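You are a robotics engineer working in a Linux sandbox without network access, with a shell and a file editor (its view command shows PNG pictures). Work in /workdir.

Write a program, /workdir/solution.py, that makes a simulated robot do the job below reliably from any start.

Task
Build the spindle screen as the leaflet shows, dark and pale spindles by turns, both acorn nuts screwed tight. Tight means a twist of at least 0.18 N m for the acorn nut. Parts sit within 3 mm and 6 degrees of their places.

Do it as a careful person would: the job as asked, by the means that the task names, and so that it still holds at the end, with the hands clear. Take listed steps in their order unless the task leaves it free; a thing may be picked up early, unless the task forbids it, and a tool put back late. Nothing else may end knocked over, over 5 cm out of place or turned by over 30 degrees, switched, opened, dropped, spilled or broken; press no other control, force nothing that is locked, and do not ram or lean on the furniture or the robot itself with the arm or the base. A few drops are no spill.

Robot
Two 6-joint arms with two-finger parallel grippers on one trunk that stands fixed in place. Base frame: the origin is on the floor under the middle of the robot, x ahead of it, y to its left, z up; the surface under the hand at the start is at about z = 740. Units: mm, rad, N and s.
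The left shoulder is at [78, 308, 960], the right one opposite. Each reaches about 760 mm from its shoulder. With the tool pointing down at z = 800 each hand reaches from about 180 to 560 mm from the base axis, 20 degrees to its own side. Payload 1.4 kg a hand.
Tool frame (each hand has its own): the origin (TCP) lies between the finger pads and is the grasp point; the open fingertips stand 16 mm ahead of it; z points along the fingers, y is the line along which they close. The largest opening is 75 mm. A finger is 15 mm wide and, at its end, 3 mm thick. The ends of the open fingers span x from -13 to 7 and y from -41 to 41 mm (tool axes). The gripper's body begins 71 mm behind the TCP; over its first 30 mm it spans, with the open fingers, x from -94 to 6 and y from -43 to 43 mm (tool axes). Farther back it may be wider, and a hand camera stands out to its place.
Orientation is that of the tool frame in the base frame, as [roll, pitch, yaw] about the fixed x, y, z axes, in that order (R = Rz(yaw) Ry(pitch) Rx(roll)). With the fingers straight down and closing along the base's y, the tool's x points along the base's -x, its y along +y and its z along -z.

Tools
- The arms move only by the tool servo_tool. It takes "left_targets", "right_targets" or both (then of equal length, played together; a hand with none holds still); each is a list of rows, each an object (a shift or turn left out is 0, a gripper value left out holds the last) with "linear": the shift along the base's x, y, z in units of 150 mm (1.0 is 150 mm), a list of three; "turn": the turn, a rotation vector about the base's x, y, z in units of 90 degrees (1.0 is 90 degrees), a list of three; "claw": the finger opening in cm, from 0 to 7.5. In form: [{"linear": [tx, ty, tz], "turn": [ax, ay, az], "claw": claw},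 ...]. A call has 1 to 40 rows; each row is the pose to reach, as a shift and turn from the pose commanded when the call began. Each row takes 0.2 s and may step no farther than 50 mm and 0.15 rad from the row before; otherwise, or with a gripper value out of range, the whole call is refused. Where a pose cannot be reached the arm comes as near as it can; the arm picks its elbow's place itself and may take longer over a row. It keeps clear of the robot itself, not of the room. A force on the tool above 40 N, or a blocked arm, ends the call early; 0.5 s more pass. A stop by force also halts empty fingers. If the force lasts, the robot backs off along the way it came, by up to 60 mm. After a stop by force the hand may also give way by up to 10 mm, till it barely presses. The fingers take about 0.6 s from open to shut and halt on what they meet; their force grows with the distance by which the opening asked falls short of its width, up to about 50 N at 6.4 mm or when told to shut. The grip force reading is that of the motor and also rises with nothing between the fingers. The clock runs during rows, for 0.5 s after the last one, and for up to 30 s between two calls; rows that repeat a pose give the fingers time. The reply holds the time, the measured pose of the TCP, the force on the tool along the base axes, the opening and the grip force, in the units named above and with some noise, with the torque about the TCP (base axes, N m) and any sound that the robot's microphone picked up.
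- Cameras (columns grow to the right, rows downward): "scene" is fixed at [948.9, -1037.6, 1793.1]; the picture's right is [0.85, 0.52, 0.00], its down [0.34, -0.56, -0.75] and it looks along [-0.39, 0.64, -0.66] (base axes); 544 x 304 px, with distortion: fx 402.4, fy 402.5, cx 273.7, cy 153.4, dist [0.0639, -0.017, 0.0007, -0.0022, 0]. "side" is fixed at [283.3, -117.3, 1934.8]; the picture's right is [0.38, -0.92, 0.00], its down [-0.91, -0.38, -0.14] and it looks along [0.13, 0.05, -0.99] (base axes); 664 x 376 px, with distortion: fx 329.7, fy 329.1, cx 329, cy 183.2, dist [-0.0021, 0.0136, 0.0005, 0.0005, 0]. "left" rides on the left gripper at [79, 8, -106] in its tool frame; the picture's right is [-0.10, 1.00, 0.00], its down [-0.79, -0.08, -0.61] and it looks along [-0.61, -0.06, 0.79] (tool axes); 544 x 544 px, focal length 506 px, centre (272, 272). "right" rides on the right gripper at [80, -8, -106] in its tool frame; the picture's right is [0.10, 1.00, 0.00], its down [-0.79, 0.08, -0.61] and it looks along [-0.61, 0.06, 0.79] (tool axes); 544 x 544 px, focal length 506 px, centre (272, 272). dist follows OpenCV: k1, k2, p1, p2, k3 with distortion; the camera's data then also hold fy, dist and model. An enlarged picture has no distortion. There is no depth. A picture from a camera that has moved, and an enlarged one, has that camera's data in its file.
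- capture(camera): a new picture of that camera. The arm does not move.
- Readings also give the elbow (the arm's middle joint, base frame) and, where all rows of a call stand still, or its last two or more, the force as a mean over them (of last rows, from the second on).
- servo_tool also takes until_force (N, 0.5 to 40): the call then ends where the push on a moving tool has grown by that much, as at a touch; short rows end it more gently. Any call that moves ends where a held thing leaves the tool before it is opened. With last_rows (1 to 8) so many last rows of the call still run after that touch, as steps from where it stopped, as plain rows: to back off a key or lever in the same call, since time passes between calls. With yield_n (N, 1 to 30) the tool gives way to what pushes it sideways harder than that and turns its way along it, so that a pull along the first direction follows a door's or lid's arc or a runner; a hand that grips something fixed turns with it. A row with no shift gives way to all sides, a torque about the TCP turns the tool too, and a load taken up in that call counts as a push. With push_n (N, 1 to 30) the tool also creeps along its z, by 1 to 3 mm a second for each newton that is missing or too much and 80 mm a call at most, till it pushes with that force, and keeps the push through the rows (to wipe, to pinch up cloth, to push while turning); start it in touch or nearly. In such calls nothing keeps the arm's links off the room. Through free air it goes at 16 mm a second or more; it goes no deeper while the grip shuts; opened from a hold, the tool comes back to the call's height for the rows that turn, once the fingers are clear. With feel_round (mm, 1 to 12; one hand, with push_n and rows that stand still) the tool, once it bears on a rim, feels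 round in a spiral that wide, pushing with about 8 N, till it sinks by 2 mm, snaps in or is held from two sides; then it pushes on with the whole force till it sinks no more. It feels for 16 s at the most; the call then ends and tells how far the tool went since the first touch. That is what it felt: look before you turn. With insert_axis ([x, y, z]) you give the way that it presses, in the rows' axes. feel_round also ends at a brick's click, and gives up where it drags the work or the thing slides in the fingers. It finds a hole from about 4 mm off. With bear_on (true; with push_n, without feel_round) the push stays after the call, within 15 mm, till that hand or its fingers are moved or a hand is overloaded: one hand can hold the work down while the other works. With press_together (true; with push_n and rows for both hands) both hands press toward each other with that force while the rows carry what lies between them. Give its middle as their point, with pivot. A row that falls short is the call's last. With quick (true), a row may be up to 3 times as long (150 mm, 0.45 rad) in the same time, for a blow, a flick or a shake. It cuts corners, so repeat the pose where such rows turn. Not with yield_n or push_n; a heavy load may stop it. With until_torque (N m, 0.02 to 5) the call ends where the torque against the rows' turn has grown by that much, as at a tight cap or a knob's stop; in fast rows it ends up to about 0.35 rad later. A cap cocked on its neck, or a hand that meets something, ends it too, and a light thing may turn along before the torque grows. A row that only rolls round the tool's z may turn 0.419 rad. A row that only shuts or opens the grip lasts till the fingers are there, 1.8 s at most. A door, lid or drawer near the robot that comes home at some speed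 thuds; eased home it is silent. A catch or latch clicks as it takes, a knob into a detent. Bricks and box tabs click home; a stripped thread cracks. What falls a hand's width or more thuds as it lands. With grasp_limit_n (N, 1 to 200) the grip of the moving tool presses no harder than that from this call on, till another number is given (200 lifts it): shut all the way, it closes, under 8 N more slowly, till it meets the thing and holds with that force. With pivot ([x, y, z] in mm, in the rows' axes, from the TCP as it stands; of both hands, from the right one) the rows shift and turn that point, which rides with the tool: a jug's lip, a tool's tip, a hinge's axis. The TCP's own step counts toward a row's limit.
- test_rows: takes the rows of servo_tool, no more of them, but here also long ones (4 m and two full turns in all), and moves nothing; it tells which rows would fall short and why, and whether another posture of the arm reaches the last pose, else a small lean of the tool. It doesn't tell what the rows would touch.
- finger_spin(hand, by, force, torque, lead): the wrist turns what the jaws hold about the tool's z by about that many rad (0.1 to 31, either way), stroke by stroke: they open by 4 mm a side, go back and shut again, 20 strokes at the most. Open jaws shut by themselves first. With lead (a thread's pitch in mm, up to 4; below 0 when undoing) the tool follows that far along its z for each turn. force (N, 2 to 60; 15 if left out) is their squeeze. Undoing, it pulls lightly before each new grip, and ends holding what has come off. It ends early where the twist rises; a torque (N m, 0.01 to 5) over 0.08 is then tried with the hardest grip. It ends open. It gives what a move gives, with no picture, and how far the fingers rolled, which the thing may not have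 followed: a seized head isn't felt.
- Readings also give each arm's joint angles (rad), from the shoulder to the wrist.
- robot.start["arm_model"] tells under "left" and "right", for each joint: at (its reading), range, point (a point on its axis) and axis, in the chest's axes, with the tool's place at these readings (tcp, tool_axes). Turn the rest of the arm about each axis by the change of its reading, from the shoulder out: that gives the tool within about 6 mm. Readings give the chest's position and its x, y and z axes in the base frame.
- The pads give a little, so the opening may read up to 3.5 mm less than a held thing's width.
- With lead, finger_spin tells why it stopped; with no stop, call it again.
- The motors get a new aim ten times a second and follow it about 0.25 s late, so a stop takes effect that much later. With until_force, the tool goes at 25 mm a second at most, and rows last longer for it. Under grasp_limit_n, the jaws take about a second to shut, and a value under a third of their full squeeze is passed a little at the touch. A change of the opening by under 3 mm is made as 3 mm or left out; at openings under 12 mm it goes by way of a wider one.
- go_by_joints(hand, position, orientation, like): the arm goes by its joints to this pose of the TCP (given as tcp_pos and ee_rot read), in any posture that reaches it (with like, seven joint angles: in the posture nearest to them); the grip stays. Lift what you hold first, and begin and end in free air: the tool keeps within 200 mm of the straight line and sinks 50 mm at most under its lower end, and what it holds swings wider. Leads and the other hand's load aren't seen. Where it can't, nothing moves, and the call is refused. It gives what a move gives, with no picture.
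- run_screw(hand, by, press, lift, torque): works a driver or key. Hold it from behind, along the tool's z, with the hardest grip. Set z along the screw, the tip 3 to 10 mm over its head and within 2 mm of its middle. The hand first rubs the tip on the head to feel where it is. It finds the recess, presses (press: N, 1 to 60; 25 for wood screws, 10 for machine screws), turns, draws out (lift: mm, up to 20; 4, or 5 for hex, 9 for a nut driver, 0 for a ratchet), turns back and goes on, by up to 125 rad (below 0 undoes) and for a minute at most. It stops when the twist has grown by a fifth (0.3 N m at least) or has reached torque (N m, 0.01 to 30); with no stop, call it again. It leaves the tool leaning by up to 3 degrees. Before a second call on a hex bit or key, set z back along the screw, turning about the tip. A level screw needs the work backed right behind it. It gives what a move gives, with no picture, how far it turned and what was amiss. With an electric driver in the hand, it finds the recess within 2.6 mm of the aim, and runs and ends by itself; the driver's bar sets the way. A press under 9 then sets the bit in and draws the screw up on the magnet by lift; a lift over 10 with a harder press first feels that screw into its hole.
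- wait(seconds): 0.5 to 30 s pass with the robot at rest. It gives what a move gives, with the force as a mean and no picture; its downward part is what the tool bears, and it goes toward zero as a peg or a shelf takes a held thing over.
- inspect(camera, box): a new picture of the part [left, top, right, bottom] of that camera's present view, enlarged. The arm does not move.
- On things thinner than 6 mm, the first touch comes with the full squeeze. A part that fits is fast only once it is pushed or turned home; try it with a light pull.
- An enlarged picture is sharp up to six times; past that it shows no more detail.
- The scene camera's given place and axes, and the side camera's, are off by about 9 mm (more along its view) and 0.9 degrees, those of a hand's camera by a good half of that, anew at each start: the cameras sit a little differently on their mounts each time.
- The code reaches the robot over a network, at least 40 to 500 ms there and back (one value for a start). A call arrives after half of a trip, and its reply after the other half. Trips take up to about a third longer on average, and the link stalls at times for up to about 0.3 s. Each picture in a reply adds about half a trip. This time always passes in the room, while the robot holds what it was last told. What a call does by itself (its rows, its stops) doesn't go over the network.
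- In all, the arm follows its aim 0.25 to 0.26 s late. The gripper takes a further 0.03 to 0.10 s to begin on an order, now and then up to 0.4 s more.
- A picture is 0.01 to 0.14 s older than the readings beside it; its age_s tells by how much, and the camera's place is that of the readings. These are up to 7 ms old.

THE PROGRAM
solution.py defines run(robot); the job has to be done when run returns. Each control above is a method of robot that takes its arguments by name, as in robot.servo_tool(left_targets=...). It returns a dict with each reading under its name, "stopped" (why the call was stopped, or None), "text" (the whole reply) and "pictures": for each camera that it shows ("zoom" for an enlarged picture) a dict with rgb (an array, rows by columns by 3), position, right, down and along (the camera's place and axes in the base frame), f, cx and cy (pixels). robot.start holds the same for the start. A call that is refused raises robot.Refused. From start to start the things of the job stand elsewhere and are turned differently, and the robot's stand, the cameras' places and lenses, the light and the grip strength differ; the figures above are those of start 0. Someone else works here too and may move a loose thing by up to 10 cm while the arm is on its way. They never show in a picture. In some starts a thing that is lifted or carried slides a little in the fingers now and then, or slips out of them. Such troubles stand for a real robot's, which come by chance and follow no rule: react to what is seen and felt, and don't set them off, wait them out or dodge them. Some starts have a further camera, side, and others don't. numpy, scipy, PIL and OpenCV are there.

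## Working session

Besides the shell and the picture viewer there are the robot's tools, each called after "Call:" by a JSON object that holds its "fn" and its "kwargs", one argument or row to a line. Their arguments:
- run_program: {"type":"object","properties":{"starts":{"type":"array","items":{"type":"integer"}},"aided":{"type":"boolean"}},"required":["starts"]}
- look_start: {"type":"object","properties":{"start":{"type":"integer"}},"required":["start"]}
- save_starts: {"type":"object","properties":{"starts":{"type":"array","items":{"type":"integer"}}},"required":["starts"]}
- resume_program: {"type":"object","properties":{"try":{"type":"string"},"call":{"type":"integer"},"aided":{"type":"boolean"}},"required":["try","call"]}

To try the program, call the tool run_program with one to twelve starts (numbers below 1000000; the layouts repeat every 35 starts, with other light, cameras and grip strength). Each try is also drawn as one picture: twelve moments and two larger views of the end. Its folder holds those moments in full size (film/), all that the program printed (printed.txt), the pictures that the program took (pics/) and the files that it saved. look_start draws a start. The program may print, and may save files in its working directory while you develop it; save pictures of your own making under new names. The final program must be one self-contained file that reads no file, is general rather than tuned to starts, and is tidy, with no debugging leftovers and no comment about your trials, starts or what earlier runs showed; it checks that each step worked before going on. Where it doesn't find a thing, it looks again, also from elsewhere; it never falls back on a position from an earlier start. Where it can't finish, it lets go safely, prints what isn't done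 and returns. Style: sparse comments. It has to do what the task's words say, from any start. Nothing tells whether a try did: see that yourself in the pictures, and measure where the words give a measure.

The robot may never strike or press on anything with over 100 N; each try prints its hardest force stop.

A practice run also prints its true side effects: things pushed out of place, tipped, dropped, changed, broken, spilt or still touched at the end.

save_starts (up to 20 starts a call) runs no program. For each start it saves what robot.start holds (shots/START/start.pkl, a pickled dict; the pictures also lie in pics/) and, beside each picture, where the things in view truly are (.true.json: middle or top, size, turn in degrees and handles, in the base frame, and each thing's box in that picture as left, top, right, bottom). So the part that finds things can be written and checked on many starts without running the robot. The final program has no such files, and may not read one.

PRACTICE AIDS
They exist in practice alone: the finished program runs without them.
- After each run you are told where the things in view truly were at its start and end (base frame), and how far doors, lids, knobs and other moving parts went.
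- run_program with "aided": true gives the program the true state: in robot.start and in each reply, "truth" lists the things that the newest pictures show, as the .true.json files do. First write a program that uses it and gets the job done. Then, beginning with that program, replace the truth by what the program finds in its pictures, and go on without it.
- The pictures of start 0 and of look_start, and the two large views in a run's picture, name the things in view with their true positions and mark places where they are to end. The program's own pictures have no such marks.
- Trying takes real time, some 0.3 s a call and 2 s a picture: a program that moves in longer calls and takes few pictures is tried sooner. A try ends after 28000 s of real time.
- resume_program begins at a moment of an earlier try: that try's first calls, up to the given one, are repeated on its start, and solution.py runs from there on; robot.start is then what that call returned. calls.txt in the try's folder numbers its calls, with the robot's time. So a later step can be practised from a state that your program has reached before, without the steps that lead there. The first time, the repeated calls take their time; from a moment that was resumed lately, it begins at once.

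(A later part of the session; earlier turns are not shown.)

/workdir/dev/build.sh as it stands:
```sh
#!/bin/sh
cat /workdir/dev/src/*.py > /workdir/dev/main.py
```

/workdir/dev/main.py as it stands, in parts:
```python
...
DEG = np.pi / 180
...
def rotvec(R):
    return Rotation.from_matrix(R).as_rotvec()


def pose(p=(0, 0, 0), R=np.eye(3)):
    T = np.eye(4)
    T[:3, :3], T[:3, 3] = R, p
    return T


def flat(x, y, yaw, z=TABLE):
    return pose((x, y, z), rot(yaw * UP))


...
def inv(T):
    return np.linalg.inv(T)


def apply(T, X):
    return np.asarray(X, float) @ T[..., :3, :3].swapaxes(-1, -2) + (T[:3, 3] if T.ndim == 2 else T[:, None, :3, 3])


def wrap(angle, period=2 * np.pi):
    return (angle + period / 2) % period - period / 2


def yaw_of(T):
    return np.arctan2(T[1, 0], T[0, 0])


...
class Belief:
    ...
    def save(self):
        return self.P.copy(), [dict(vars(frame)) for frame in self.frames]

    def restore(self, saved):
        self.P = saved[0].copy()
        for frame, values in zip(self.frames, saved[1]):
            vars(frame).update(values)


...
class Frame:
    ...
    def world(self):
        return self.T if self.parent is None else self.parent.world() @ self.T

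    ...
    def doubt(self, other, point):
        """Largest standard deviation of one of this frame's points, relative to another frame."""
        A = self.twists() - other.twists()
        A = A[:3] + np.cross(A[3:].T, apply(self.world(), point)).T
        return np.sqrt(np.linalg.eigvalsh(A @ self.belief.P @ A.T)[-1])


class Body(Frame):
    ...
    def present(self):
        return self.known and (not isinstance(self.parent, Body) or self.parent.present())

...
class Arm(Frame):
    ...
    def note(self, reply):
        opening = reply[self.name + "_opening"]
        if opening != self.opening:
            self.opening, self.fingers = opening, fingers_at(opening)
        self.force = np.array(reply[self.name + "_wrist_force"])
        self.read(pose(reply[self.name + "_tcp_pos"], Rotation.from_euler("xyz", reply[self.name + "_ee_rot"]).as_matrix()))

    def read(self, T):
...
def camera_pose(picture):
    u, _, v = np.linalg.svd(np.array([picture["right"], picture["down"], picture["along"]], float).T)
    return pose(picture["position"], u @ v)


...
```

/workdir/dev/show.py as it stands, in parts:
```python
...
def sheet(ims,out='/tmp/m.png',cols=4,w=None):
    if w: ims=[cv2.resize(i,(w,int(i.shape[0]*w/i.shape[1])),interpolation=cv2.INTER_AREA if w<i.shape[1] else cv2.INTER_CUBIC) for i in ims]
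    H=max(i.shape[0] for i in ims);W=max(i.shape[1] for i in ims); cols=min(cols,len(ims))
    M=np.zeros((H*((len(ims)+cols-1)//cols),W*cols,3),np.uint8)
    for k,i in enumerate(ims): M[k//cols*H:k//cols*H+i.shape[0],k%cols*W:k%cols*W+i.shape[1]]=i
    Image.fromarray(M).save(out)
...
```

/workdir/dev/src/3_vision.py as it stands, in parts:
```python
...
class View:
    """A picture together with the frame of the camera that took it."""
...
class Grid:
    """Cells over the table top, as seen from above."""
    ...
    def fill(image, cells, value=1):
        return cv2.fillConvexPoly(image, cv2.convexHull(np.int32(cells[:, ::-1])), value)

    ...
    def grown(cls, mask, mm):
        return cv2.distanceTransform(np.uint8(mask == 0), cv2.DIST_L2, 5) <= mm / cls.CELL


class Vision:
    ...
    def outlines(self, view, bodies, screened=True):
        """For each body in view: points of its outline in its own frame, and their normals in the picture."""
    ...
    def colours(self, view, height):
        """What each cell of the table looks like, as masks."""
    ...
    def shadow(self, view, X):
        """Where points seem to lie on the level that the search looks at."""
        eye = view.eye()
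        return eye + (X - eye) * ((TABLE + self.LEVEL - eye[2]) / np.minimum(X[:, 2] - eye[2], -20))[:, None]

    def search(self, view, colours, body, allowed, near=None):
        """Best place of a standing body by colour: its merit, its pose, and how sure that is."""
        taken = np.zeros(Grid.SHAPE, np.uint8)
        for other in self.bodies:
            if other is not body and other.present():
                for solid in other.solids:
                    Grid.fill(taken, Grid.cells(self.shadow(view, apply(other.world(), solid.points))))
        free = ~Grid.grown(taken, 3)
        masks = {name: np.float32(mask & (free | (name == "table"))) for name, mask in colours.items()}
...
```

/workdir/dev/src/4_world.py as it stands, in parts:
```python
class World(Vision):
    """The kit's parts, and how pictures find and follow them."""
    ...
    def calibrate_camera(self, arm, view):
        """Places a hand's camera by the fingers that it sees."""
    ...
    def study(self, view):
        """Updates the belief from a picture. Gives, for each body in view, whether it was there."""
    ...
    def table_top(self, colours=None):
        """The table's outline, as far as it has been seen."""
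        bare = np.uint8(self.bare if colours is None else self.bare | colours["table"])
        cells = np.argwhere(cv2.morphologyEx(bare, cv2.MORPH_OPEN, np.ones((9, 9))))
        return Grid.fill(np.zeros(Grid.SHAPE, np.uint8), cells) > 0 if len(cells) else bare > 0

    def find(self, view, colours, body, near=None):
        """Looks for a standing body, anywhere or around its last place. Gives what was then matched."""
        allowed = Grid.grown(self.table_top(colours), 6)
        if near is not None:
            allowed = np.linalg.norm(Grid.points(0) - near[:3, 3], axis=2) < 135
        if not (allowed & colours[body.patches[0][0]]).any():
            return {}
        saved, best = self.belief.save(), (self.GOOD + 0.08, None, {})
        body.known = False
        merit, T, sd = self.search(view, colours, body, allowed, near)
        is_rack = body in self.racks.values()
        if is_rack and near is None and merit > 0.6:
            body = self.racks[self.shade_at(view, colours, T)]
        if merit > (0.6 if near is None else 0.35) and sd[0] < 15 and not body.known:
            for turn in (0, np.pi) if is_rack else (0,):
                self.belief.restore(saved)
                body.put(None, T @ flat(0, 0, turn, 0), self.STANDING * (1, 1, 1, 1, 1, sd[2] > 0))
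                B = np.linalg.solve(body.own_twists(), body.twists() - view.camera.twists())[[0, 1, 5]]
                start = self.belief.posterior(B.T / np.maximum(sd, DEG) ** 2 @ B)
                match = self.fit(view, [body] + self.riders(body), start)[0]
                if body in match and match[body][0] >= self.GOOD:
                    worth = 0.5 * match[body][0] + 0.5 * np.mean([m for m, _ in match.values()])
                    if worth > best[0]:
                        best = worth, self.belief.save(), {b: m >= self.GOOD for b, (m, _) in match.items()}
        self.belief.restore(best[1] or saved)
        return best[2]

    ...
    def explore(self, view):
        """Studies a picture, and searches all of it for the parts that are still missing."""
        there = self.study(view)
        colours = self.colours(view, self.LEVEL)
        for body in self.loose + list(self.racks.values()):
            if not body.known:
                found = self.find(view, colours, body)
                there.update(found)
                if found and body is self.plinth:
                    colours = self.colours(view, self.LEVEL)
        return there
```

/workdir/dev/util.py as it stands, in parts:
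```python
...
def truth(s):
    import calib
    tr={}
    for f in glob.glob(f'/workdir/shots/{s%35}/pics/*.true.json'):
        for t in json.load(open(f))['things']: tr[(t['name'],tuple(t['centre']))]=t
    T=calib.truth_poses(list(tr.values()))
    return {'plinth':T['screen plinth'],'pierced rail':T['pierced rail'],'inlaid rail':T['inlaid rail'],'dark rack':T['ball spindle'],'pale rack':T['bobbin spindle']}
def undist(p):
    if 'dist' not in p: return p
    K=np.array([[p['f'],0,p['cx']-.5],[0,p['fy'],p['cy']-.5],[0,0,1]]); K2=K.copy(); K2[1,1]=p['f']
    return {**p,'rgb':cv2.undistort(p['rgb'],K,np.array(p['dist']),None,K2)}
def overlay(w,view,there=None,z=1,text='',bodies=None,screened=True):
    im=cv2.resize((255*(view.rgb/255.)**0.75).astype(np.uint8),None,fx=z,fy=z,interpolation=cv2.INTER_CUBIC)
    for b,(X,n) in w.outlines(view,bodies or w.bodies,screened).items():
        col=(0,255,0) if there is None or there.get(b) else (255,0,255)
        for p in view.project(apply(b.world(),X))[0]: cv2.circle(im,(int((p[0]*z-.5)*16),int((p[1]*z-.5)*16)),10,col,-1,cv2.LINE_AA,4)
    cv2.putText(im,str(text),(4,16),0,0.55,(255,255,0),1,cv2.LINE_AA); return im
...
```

```bash
cd /workdir && python3 - <<'E'
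p='/workdir/dev/src/4_world.py'; s=open(p).read()
old=s[s.index("        cells = np.argwhere(cv2.morph"):s.index("    def find(")]
new='''        _, labels, stats, _ = cv2.connectedComponentsWithStats(cv2.morphologyEx(bare, cv2.MORPH_OPEN, np.ones((15, 15))))
        area = np.r_[0, stats[1:, cv2.CC_STAT_AREA]]
        cells = np.argwhere((area > 0.15 * area.max())[labels])
        return Grid.fill(np.zeros(Grid.SHAPE, np.uint8), cells) > 0 if len(cells) else bare > 0

'''
s=s.replace(old,new)
open(p,'w').write(s)
E
dev/build.sh; cat > /tmp/t4.py <<'E'
import sys; sys.path.insert(0,'/workdir/dev')
from util import *
s=int(sys.argv[1]); st=pickle.load(open('/workdir/runs/006_start%d/start.pkl'%s,'rb')); L=pickle.load(open('/workdir/runs/006_start%d/log.pkl'%s,'rb')); TP=truth(s)
w=World(st); ims=[]; A={a.name:a for a in w.arms}
of=w.fit
def fit(*a,**k):
    r=of(*a,**k); log.append(r); return r
w.fit=fit; log=[]
for cam in('side','scene'):
    v=View(cam,undist(st['pictures'][cam]),w.cameras[cam]); th=w.explore(v)
for p in L:
    if p['name'].startswith(('other','bl')) or p['name'][0]=='f' and p['name'][2:] not in('75','35'): continue
    for a in w.arms: a.note(p['state'])
    a=A[p['cam']]; a.read(camera_pose(p)@inv(a.mount)); v=View(a.name,p,a.camera); t=time.time(); log.clear(); T0=a.world()
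    if p['name'][0]=='f':
        ok=w.calibrate_camera(a,v); d=inv(a.mount)@a.camera.T; print(p['name'],ok,log[0][0].values(),d[:3,3],np.degrees(rotvec(d[:3,:3]))); continue
    if p['name'].endswith(('0','1','2')) and p['name'][-2]!='1': th=w.explore(v)
    else: th=w.study(v)
    d=inv(T0)@a.world()
    print(p['name'],'%.1fs'%(time.time()-t),len(log),'surp %.0f'%log[0][1],'jump',d[:3,3].round(1),' '.join('%s:%.2f'%(b.name[:2]+b.name[-2:],m) for b,(m,n) in log[0][0].items() if 'spin' not in b.name),'| sp min %.2f'%min([m for b,(m,n) in log[0][0].items() if 'spin' in b.name]+[1]),[b.name for b in th if not th[b]])
    ims.append(overlay(w,v,th,text=p['name']))
print([(b.name[:6],*np.round(b.T[:2,3]-TP[b.name][:2,3],1).tolist()) if b.name in TP else b.T[:2,3].round().tolist() for b in w.loose if b.known])
sheet(ims[::5][:12],cols=4,w=400)
E
python3 /tmp/t4.py 3 | cut -c1-170
```

```text
fl75 True dict_values([(np.float32(0.9558824), 68)]) [0.15 1.99 0.49] [-0.09 -0.2  -0.28]
fr75 True dict_values([(np.float32(0.95852685), 72)]) [ 0.46  3.08 -7.58] [-0.28  0.13  0.21]
fl35 True dict_values([(np.float32(0.9110514), 74)]) [-0.03  1.86  0.51] [-0.14 -0.14 -0.29]
fr35 True dict_values([(np.float32(0.8930266), 74)]) [ 0.69  3.03 -7.55] [-0.29  0.05  0.22]
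rackl0 2.6s 1 surp 6 jump [-4.1 -0.3 -8.5] dack:1.00 | sp min 0.93 []
rackl1 2.2s 1 surp 7 jump [ 1.9  1.4 -1.6] dack:1.00 | sp min 0.96 []
rackl2 1.8s 1 surp 2 jump [-0.1 -0.2 -0.5] dack:1.00 | sp min 0.94 []
rackl3 0.1s 1 surp 5 jump [ 1.  -0.1  0.3] dack:0.98 | sp min 0.94 []
rackzl4 0.1s 1 surp 2 jump [ 0.2 -0.   0.2] dack:0.98 | sp min 0.96 []
rackl4 0.1s 1 surp 1 jump [ 0.   0.4 -0.3] dack:0.99 | sp min 0.92 []
rackl5 0.1s 1 surp 3 jump [0.3 0.2 0.7] dack:0.98 | sp min 0.96 []
rackl6 0.1s 1 surp 4 jump [-0.6 -0.4 -0.6] dack:1.00 | sp min 0.96 []
rackl7 0.1s 1 surp 1 jump [0.3 0.2 0.1] dack:1.00 | sp min 0.93 []
rackzl8 0.1s 1 surp 1 jump [ 0.  -0.1  0.1] dack:1.00 | sp min 0.96 []
rackl8 0.1s 1 surp 2 jump [-0.4  0.3 -0. ] dack:1.00 | sp min 0.96 []
rackl9 0.1s 1 surp 3 jump [-0.3  0.3  0.1] dack:1.00 | sp min 0.94 []
rackl10 0.4s 1 surp 9 jump [ 0.1  0.4 -0.5] dack:0.99 nuut:0.59 | sp min 0.93 []
rackl11 0.1s 1 surp 1 jump [ 0.1  0.1 -0.2] dack:0.98 | sp min 0.97 []
pll0 1.9s 1 surp 0 jump [ 0.  0. -0.]  | sp min 1.00 []
pll1 2.6s 1 surp 8 jump [ 1.2 -0.5 -0.3] inil:0.53 dack:0.90 pack:0.78 | sp min 1.00 []
pll2 2.4s 1 surp 23 jump [ 0.3  0.4 -0.6] inil:1.00 dack:1.00 pack:0.93 nuut:0.62 | sp min 1.00 []
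pll3 0.1s 1 surp 1 jump [-0.4 -0.3  0. ] inil:1.00 dack:0.67 | sp min 1.00 []
pll4 0.0s 1 surp 0 jump [-0.  0.  0.]  | sp min 1.00 []
pll5 0.1s 1 surp 1 jump [-0.1  0.1  0.1] inil:0.84 dack:1.00 | sp min 0.96 []
pll6 0.1s 1 surp 11 jump [ 1.2 -1.1 -0.3] inil:0.72 pack:0.95 nuut:0.58 | sp min 0.90 []
pll7 0.1s 1 surp 2 jump [-0.1 -0.3 -0.1] inil:1.00 dack:1.00 | sp min 1.00 []
pll8 0.2s 2 surp 3 jump [ 0.4 -0.3 -0.1] inil:0.72 pack:0.94 nuut:0.12 | sp min 0.86 ['nut']
pll9 0.1s 1 surp 1 jump [ 0.6  0.  -0.1] inil:0.81 pack:1.00 nuut:0.86 | sp min 1.00 []
pll10 0.0s 1 surp 0 jump [0.2 0.1 0. ] dack:0.96 | sp min 1.00 []
pll11 0.1s 1 surp 3 jump [-0.4  0.5  0.3] inil:1.00 pack:0.94 | sp min 0.80 []
rackr0 2.8s 1 surp 4 jump [-3.3 -2.5 -5. ] pack:1.00 | sp min 0.72 []
rackr1 2.7s 1 surp 2 jump [-0.   0.5 -0. ] pack:0.98 | sp min 0.74 []
rackr2 2.6s 1 surp 5 jump [0.3 0.9 0.1] pack:1.00 | sp min 0.65 []
rackr3 0.1s 1 surp 4 jump [-0.  -0.6  0.1] pack:1.00 | sp min 0.74 []
rackzr4 0.1s 1 surp 2 jump [ 0.  -0.1 -0.1] pack:1.00 | sp min 0.58 []
rackr4 0.1s 1 surp 3 jump [-0.1  0.6 -0.3] pack:1.00 | sp min 0.75 []
rackr5 0.1s 1 surp 2 jump [ 0.6 -0.3 -0.1] pack:0.99 | sp min 0.80 []
rackr6 0.1s 1 surp 1 jump [ 0.4 -0.  -0.1] pack:0.98 | sp min 0.81 []
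rackr7 0.1s 1 surp 4 jump [-0.6  0.4 -0.2] pack:0.99 | sp min 0.83 []
rackzr8 0.1s 1 surp 1 jump [-0.  -0.1 -0. ] pack:1.00 | sp min 0.87 []
rackr8 0.1s 1 surp 4 jump [-0.1 -0.7  0.1] pack:1.00 | sp min 0.72 []
rackr9 0.1s 1 surp 3 jump [0.1 0.7 0. ] pack:1.00 | sp min 0.66 []
rackr10 0.1s 1 surp 1 jump [0.1 0.2 0.3] pack:1.00 | sp min 0.74 []
rackr11 0.1s 1 surp 1 jump [ 0.1 -0.3 -0.2] pack:0.99 | sp min 0.71 []
plr0 2.8s 2 surp 0 jump [0.1 0.  0.9]  | sp min 1.00 []
plr1 1.7s 3 surp 7 jump [-0.   1.3  0.2] plth:0.88 inil:0.93 pack:0.97 | sp min 0.33 []
plr2 1.2s 1 surp 4 jump [-0.6 -0.4  0.2] plth:0.92 inil:1.00 pack:1.00 | sp min 0.60 []
plr3 0.1s 1 surp 2 jump [-0.2  0.7  0. ] plth:0.93 inil:0.73 dack:1.00 | sp min 1.00 []
plr4 0.1s 1 surp 2 jump [-0.1 -0.1  0.3] plth:0.93 inil:0.77 pack:1.00 | sp min 0.83 []
plr5 0.1s 1 surp 10 jump [ 0.2 -1.1 -0.1] plth:0.92 inil:0.71 dack:1.00 | sp min 1.00 []
plr6 0.1s 1 surp 9 jump [-0.4  1.   0.7] plth:0.91 inil:1.00 pack:0.90 | sp min 1.00 []
plr7 0.1s 1 surp 8 jump [0.6 0.9 0.2] plth:0.91 inil:1.00 pack:1.00 | sp min 1.00 []
plr8 0.1s 1 surp 2 jump [ 0.8  0.  -0.1] plth:0.90 inil:1.00 pack:1.00 | sp min 1.00 []
plr9 0.1s 1 surp 0 jump [-0.   0.1 -0.1] plth:0.91 inil:1.00 pack:1.00 | sp min 0.72 []
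plr10 0.1s 1 surp 8 jump [-0.3 -0.5  0.4] plth:0.94 inil:0.47 pack:1.00 | sp min 0.63 []
plr11 0.1s 1 surp 1 jump [0.3 0.1 0.1] plth:0.93 pack:1.00 | sp min 1.00 []
[('plinth', -3.5, -2.2), ('inlaid', -3.8, -1.4), ('dark r', -2.6, -1.2), ('pale r', -3.0, -2.5), [261.0, -111.0], [299.0, 455.0]]
```

```bash
cd /workdir && python3 - <<'E'
p='/workdir/dev/src/3_vision.py'; s=open(p).read()
old=s[s.index("    def search(self"):]
new='''    def search(self, view, colours, body, top, near=None):
        """Best place of a standing body by colour: its merit, its pose, and how sure that is."""
        X = Grid.points(0)
        allowed = Grid.grown(top, 6) if near is None else np.linalg.norm(X - near[:3, 3], axis=2) < 135
        taken = np.zeros(Grid.SHAPE, np.uint8)
        for other in self.bodies:
            for solid in other.solids if other is not body and other.present() else ():
                Grid.fill(taken, Grid.cells(self.shadow(view, apply(other.world(), solid.points))))
        taken = Grid.grown(taken, 3) & ~colours["table"]
        free = ~taken & Grid.grown(top, 25)
        red, yellow, bright = (np.float32(colours[name] & free) for name in ("red", "yellow", "bright"))
        table, seen = np.float32(colours["table"]), np.float32(sum(colours.values()) > 0)
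        likeness = {"red": red - 0.5 * yellow - 0.5 * bright, "yellow": yellow + 0.3 * red - 0.3 * bright,
                    "bright": bright - 0.5 * (red + yellow)}
        layers = [likeness[name] - table - 0.5 * seen * ~free for name, _ in body.patches]
        layers.append(table - red - yellow + 0.5 * seen * ~free * (1 - table))
        hits = np.argwhere((likeness[body.patches[0][0]] > 0.5) & Grid.grown(allowed, np.abs(body.points).max()))
        if len(hits) < 12:
            return 0.0, pose(), np.zeros(3)
        half = int(np.hypot(*body.points[:, :2].max(0)) / Grid.CELL) + 18
        lo, hi = np.maximum(hits.min(0) - half // 2, 0), hits.max(0) + half // 2
        crop = np.s_[lo[0]:hi[0], lo[1]:hi[1]]
        middle = X[tuple(np.median(hits, 0).astype(int))][:2] if near is None else near[:2, 3]
        round_body = isinstance(body.solids[0], Lathe)
        yaws = np.arange(0, 180, 2.5) * DEG if near is None else yaw_of(near) + np.arange(-45, 46, 2.5) * DEG
        yaws = yaws[:1] if round_body else yaws
        merits = []
        for yaw in yaws:
            stencil = np.zeros((2 * half + 1,) * 2, np.uint8)
            for k, (_, points) in enumerate(body.patches):
                shape = self.shadow(view, apply(flat(*middle, yaw), points))[:, :2] - middle
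                Grid.fill(stencil, np.round(shape / Grid.CELL) + half, k + 1)
            core = stencil * ~Grid.grown(stencil == 0, 4)
            parts = [core == k + 1 for k in range(len(body.patches))] + [Grid.grown(stencil, 14) & ~Grid.grown(stencil, 4)]
            shares = [0.55 / len(body.patches)] * len(body.patches) + [0.45]
            merit = 0
            for layer, part, share in zip(layers, parts, shares):
                fits, shown = (cv2.filter2D(np.float32(image[crop]), -1, np.float32(part / max(part.sum(), 1)),
                                            borderType=cv2.BORDER_CONSTANT) for image in (layer, seen))
                merit = merit + share * fits * (0.7 / np.maximum(shown, 0.35) + 0.3)
            merits.append(merit)
        merits = np.where(allowed[crop], merits, -1)
        k, i, j = np.nonzero(merits >= merits.max() - 0.015)
        close = np.c_[X[crop][i, j, :2], yaws[k]]
        best = close[merits[k, i, j].argmax()]
        T = flat(*best)
        off = np.c_[(close[:, :2] - best[:2]) @ T[:2, :2], wrap(close[:, 2] - best[2], np.pi)]
        off = off[np.hypot(off[:, 0], off[:, 1]) < np.abs(body.points).max()]
        return merits.max(), T, np.hypot(np.sqrt((off ** 2).mean(0)), (4, 4, 1.5 * DEG))


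'''
s=s.replace(old,new)
open(p,'w').write(s)
p='/workdir/dev/src/4_world.py'; s=open(p).read()
old=s[s.index("        allowed = Grid.grown(self.table_top"):s.index("        saved, best = ")]
s=s.replace(old,"")
s=s.replace("self.search(view, colours, body, allowed, near)","self.search(view, colours, body, self.table_top(colours), near)")
s=s.replace("self.STANDING * (1, 1, 1, 1, 1, sd[2] > 0)","self.STANDING").replace("np.maximum(sd, DEG) ** 2","sd ** 2")
s=s.replace("(0.6 if near is None else 0.35)","(0.6 if near is None else 0.45)")
s=s.replace("""                    colours = self.colours(view, self.LEVEL)
        return there
""","""                    colours = self.colours(view, self.LEVEL)
        self.bare |= colours["table"]
        return there
""")
open(p,'w').write(s)
E
dev/build.sh; cat > /tmp/t5.py <<'E'
import sys; sys.path.insert(0,'/workdir/dev')
from util import *
s=int(sys.argv[1]); st=pickle.load(open('/workdir/runs/006_start%d/start.pkl'%s,'rb')); L=pickle.load(open('/workdir/runs/006_start%d/log.pkl'%s,'rb')); TP=truth(s)
w=World(st); ims=[]; A={a.name:a for a in w.arms}; rng=np.random.default_rng(0)
for cam in('side','scene'):
    v=View(cam,undist(st['pictures'][cam]),w.cameras[cam]); th=w.explore(v)
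for p in L:
    if p['name'].startswith(('other','bl')) or p['name'][0]=='f' and p['name'][2:] not in('75','35'): continue
    for a in w.arms: a.note(p['state'])
    a=A[p['cam']]; a.read(camera_pose(p)@inv(a.mount)); v=View(a.name,p,a.camera)
    if p['name'][0]=='f': w.calibrate_camera(a,v); continue
    if not all(b.known for b in w.loose): th=w.explore(v); print(p['name'],'missing',[b.name for b in w.loose if not b.known]); continue
    s0=w.belief.save(); th=w.study(v); s1=w.belief.save(); good={b:b.world() for b in w.loose}; ol=w.outlines(v,w.loose); cam=v.camera.world()
    out=[]
    for b in ol:
        w.belief.restore(s0); r=rng.choice([3,8,20,50,100]); an=rng.uniform(0,7); b.T=flat(r*np.cos(an),r*np.sin(an),0,0)@b.T@flat(0,0,rng.normal()*r*.002,0)
        th=w.study(v); e=np.linalg.norm((inv(v.camera.world())@b.world()-inv(cam)@good[b])[:3,3])
        out.append('%s n%d r%d %s e%.1f%s'%(b.name[:2]+b.name[-2:],len(ol[b][0]),r,str(th.get(b))[0],e,' <<<<' if th.get(b) and e>max(1.5,3*b.doubt(v.camera,(0,0,0))) else ''))
    print(p['name'],' | '.join(out)); w.belief.restore(s1)
E
python3 /tmp/t5.py 3 | cut -c1-190
```

```text
rackl0 dack n107 r100 F e50.6
rackl1 plth n46 r50 F e52.7 | dack n112 r50 F e48.5
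rackl2 plth n27 r100 N e100.5 | dack n109 r8 F e6.7
rackl3 plth n41 r100 F e100.1 | dack n113 r100 F e98.9
rackzl4 dack n42 r3 F e1.4
rackl4 plth n31 r20 F e20.1 | dack n114 r3 T e0.2
rackl5 dack n95 r50 F e55.5
rackl6 plth n34 r8 T e8.0 <<<< | dack n119 r100 F e99.7 | nuut n6 r50 N e50.0
rackl7 plth n28 r8 F e8.0 | dack n106 r8 F e6.7
rackzl8 dack n22 r50 F e51.3
rackl8 plth n12 r20 F e20.0 | dack n97 r8 F e8.1
rackl9 dack n107 r100 F e100.0
rackl10 plth n59 r20 T e16.1 <<<< | dack n107 r50 F e49.8 | nuut n17 r20 N e22.1
rackl11 plth n24 r3 T e3.0 <<<< | dack n110 r20 F e20.2
pll0 plth n311 r20 T e0.4 | piil n259 r100 T e0.0
pll1 plth n278 r50 F e49.8 | inil n27 r20 F e21.2 | piil n241 r50 T e0.1 | dack n10 r8 F e7.9 | pack n9 r100 N e100.6
pll2 plth n249 r20 T e0.3 | inil n71 r20 F e20.0 | piil n139 r100 F e100.1 | dack n17 r100 N e99.9 | pack n14 r100 F e99.7 | nuut n7 r3 T e1.7
pll3 plth n291 r20 T e0.0 | inil n29 r100 N e99.5 | piil n216 r100 F e99.7 | dack n9 r100 F e99.9
pll4 plth n287 r3 T e3.4 <<<< | piil n253 r100 T e0.0
pll5 plth n261 r100 F e100.0 | inil n19 r50 N e50.0 | piil n185 r8 F e8.1 | dack n40 r3 T e0.8
pll6 plth n357 r100 T e0.1 | inil n107 r100 F e100.0 | piil n140 r8 F e8.1 | pack n40 r8 F e8.6 | nuut n28 r50 F e50.7
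pll7 plth n318 r100 F e100.0 | inil n35 r100 F e100.0 | piil n232 r50 F e50.0 | dack n17 r3 T e2.6 <<<<
pll8 plth n323 r100 T e0.1 | inil n105 r20 F e19.8 | piil n199 r100 F e99.9 | pack n47 r3 T e2.2 <<<< | nuut n8 r3 F e3.0
pll9 plth n350 r50 T e0.1 | inil n39 r3 F e2.9 | piil n190 r8 T e0.1 | pack n12 r20 F e20.0 | nuut n6 r20 F e19.9
pll10 plth n317 r100 T e0.1 | piil n265 r50 F e50.0 | dack n24 r8 F e8.0
pll11 plth n332 r20 F e20.0 | inil n14 r100 F e100.1 | piil n197 r20 T e0.0 | pack n17 r3 T e2.7 <<<<
rackr0 pack n102 r100 T e0.0
rackr1 pack n119 r100 T e0.0
rackr2 pack n122 r50 T e0.0
rackr3 plth n32 r20 F e19.7 | pack n100 r20 T e0.0
rackzr4 pack n74 r50 T e0.0
rackr4 plth n10 r8 T e8.1 <<<< | pack n121 r50 T e0.0
rackr5 plth n10 r3 T e2.7 <<<< | pack n92 r3 T e0.3
rackr6 plth n9 r100 F e100.0 | pack n127 r3 T e0.2
rackr7 plth n13 r8 T e7.9 <<<< | pack n107 r20 T e0.0
rackzr8 pack n26 r20 F e20.1
rackr8 pack n94 r3 T e0.0
rackr9 pack n120 r3 T e0.1
rackr10 plth n14 r3 F e3.0 | pack n115 r50 T e0.0
rackr11 plth n7 r20 F e20.0 | pack n119 r50 T e0.0
plr0 plth n284 r100 T e0.1 | piil n214 r3 T e1.1
plr1 plth n247 r100 T e0.2 | inil n17 r20 F e19.9 | piil n184 r100 T e0.1 | pack n32 r50 F e49.8
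plr2 plth n288 r100 T e0.1 | piil n177 r100 T e0.1 | pack n25 r3 T e0.4
plr3 plth n365 r50 T e0.2 | inil n145 r50 N e54.8 | piil n166 r20 T e0.0 | dack n12 r3 T e2.6 <<<<
plr4 plth n256 r3 T e3.0 <<<< | inil n31 r3 F e3.0 | piil n210 r3 T e0.0 | pack n25 r20 T e0.3
plr5 plth n373 r20 T e0.1 | inil n122 r100 T e0.1 | piil n181 r8 F e8.1 | dack n25 r50 T e49.6 <<<<
plr6 plth n264 r20 T e0.1 | inil n25 r20 F e20.0 | piil n234 r8 T e0.0 | pack n10 r100 N e100.0
plr7 plth n249 r20 T e0.0 | inil n23 r3 F e3.0 | piil n201 r8 T e0.1 | pack n26 r100 F e100.0
plr8 plth n307 r50 T e0.1 | inil n13 r50 F e50.0 | piil n204 r8 T e0.1 | pack n15 r8 T e7.9 <<<<
plr9 plth n272 r50 T e0.1 | inil n17 r100 N e100.0 | piil n192 r100 T e0.0 | pack n27 r50 T e0.2
plr10 plth n218 r8 T e8.0 <<<< | inil n17 r20 F e20.1 | piil n165 r3 T e2.9 <<<< | pack n25 r20 T e0.1
plr11 plth n308 r20 T e0.0 | piil n234 r50 T e0.0 | pack n8 r3 F e3.0
```

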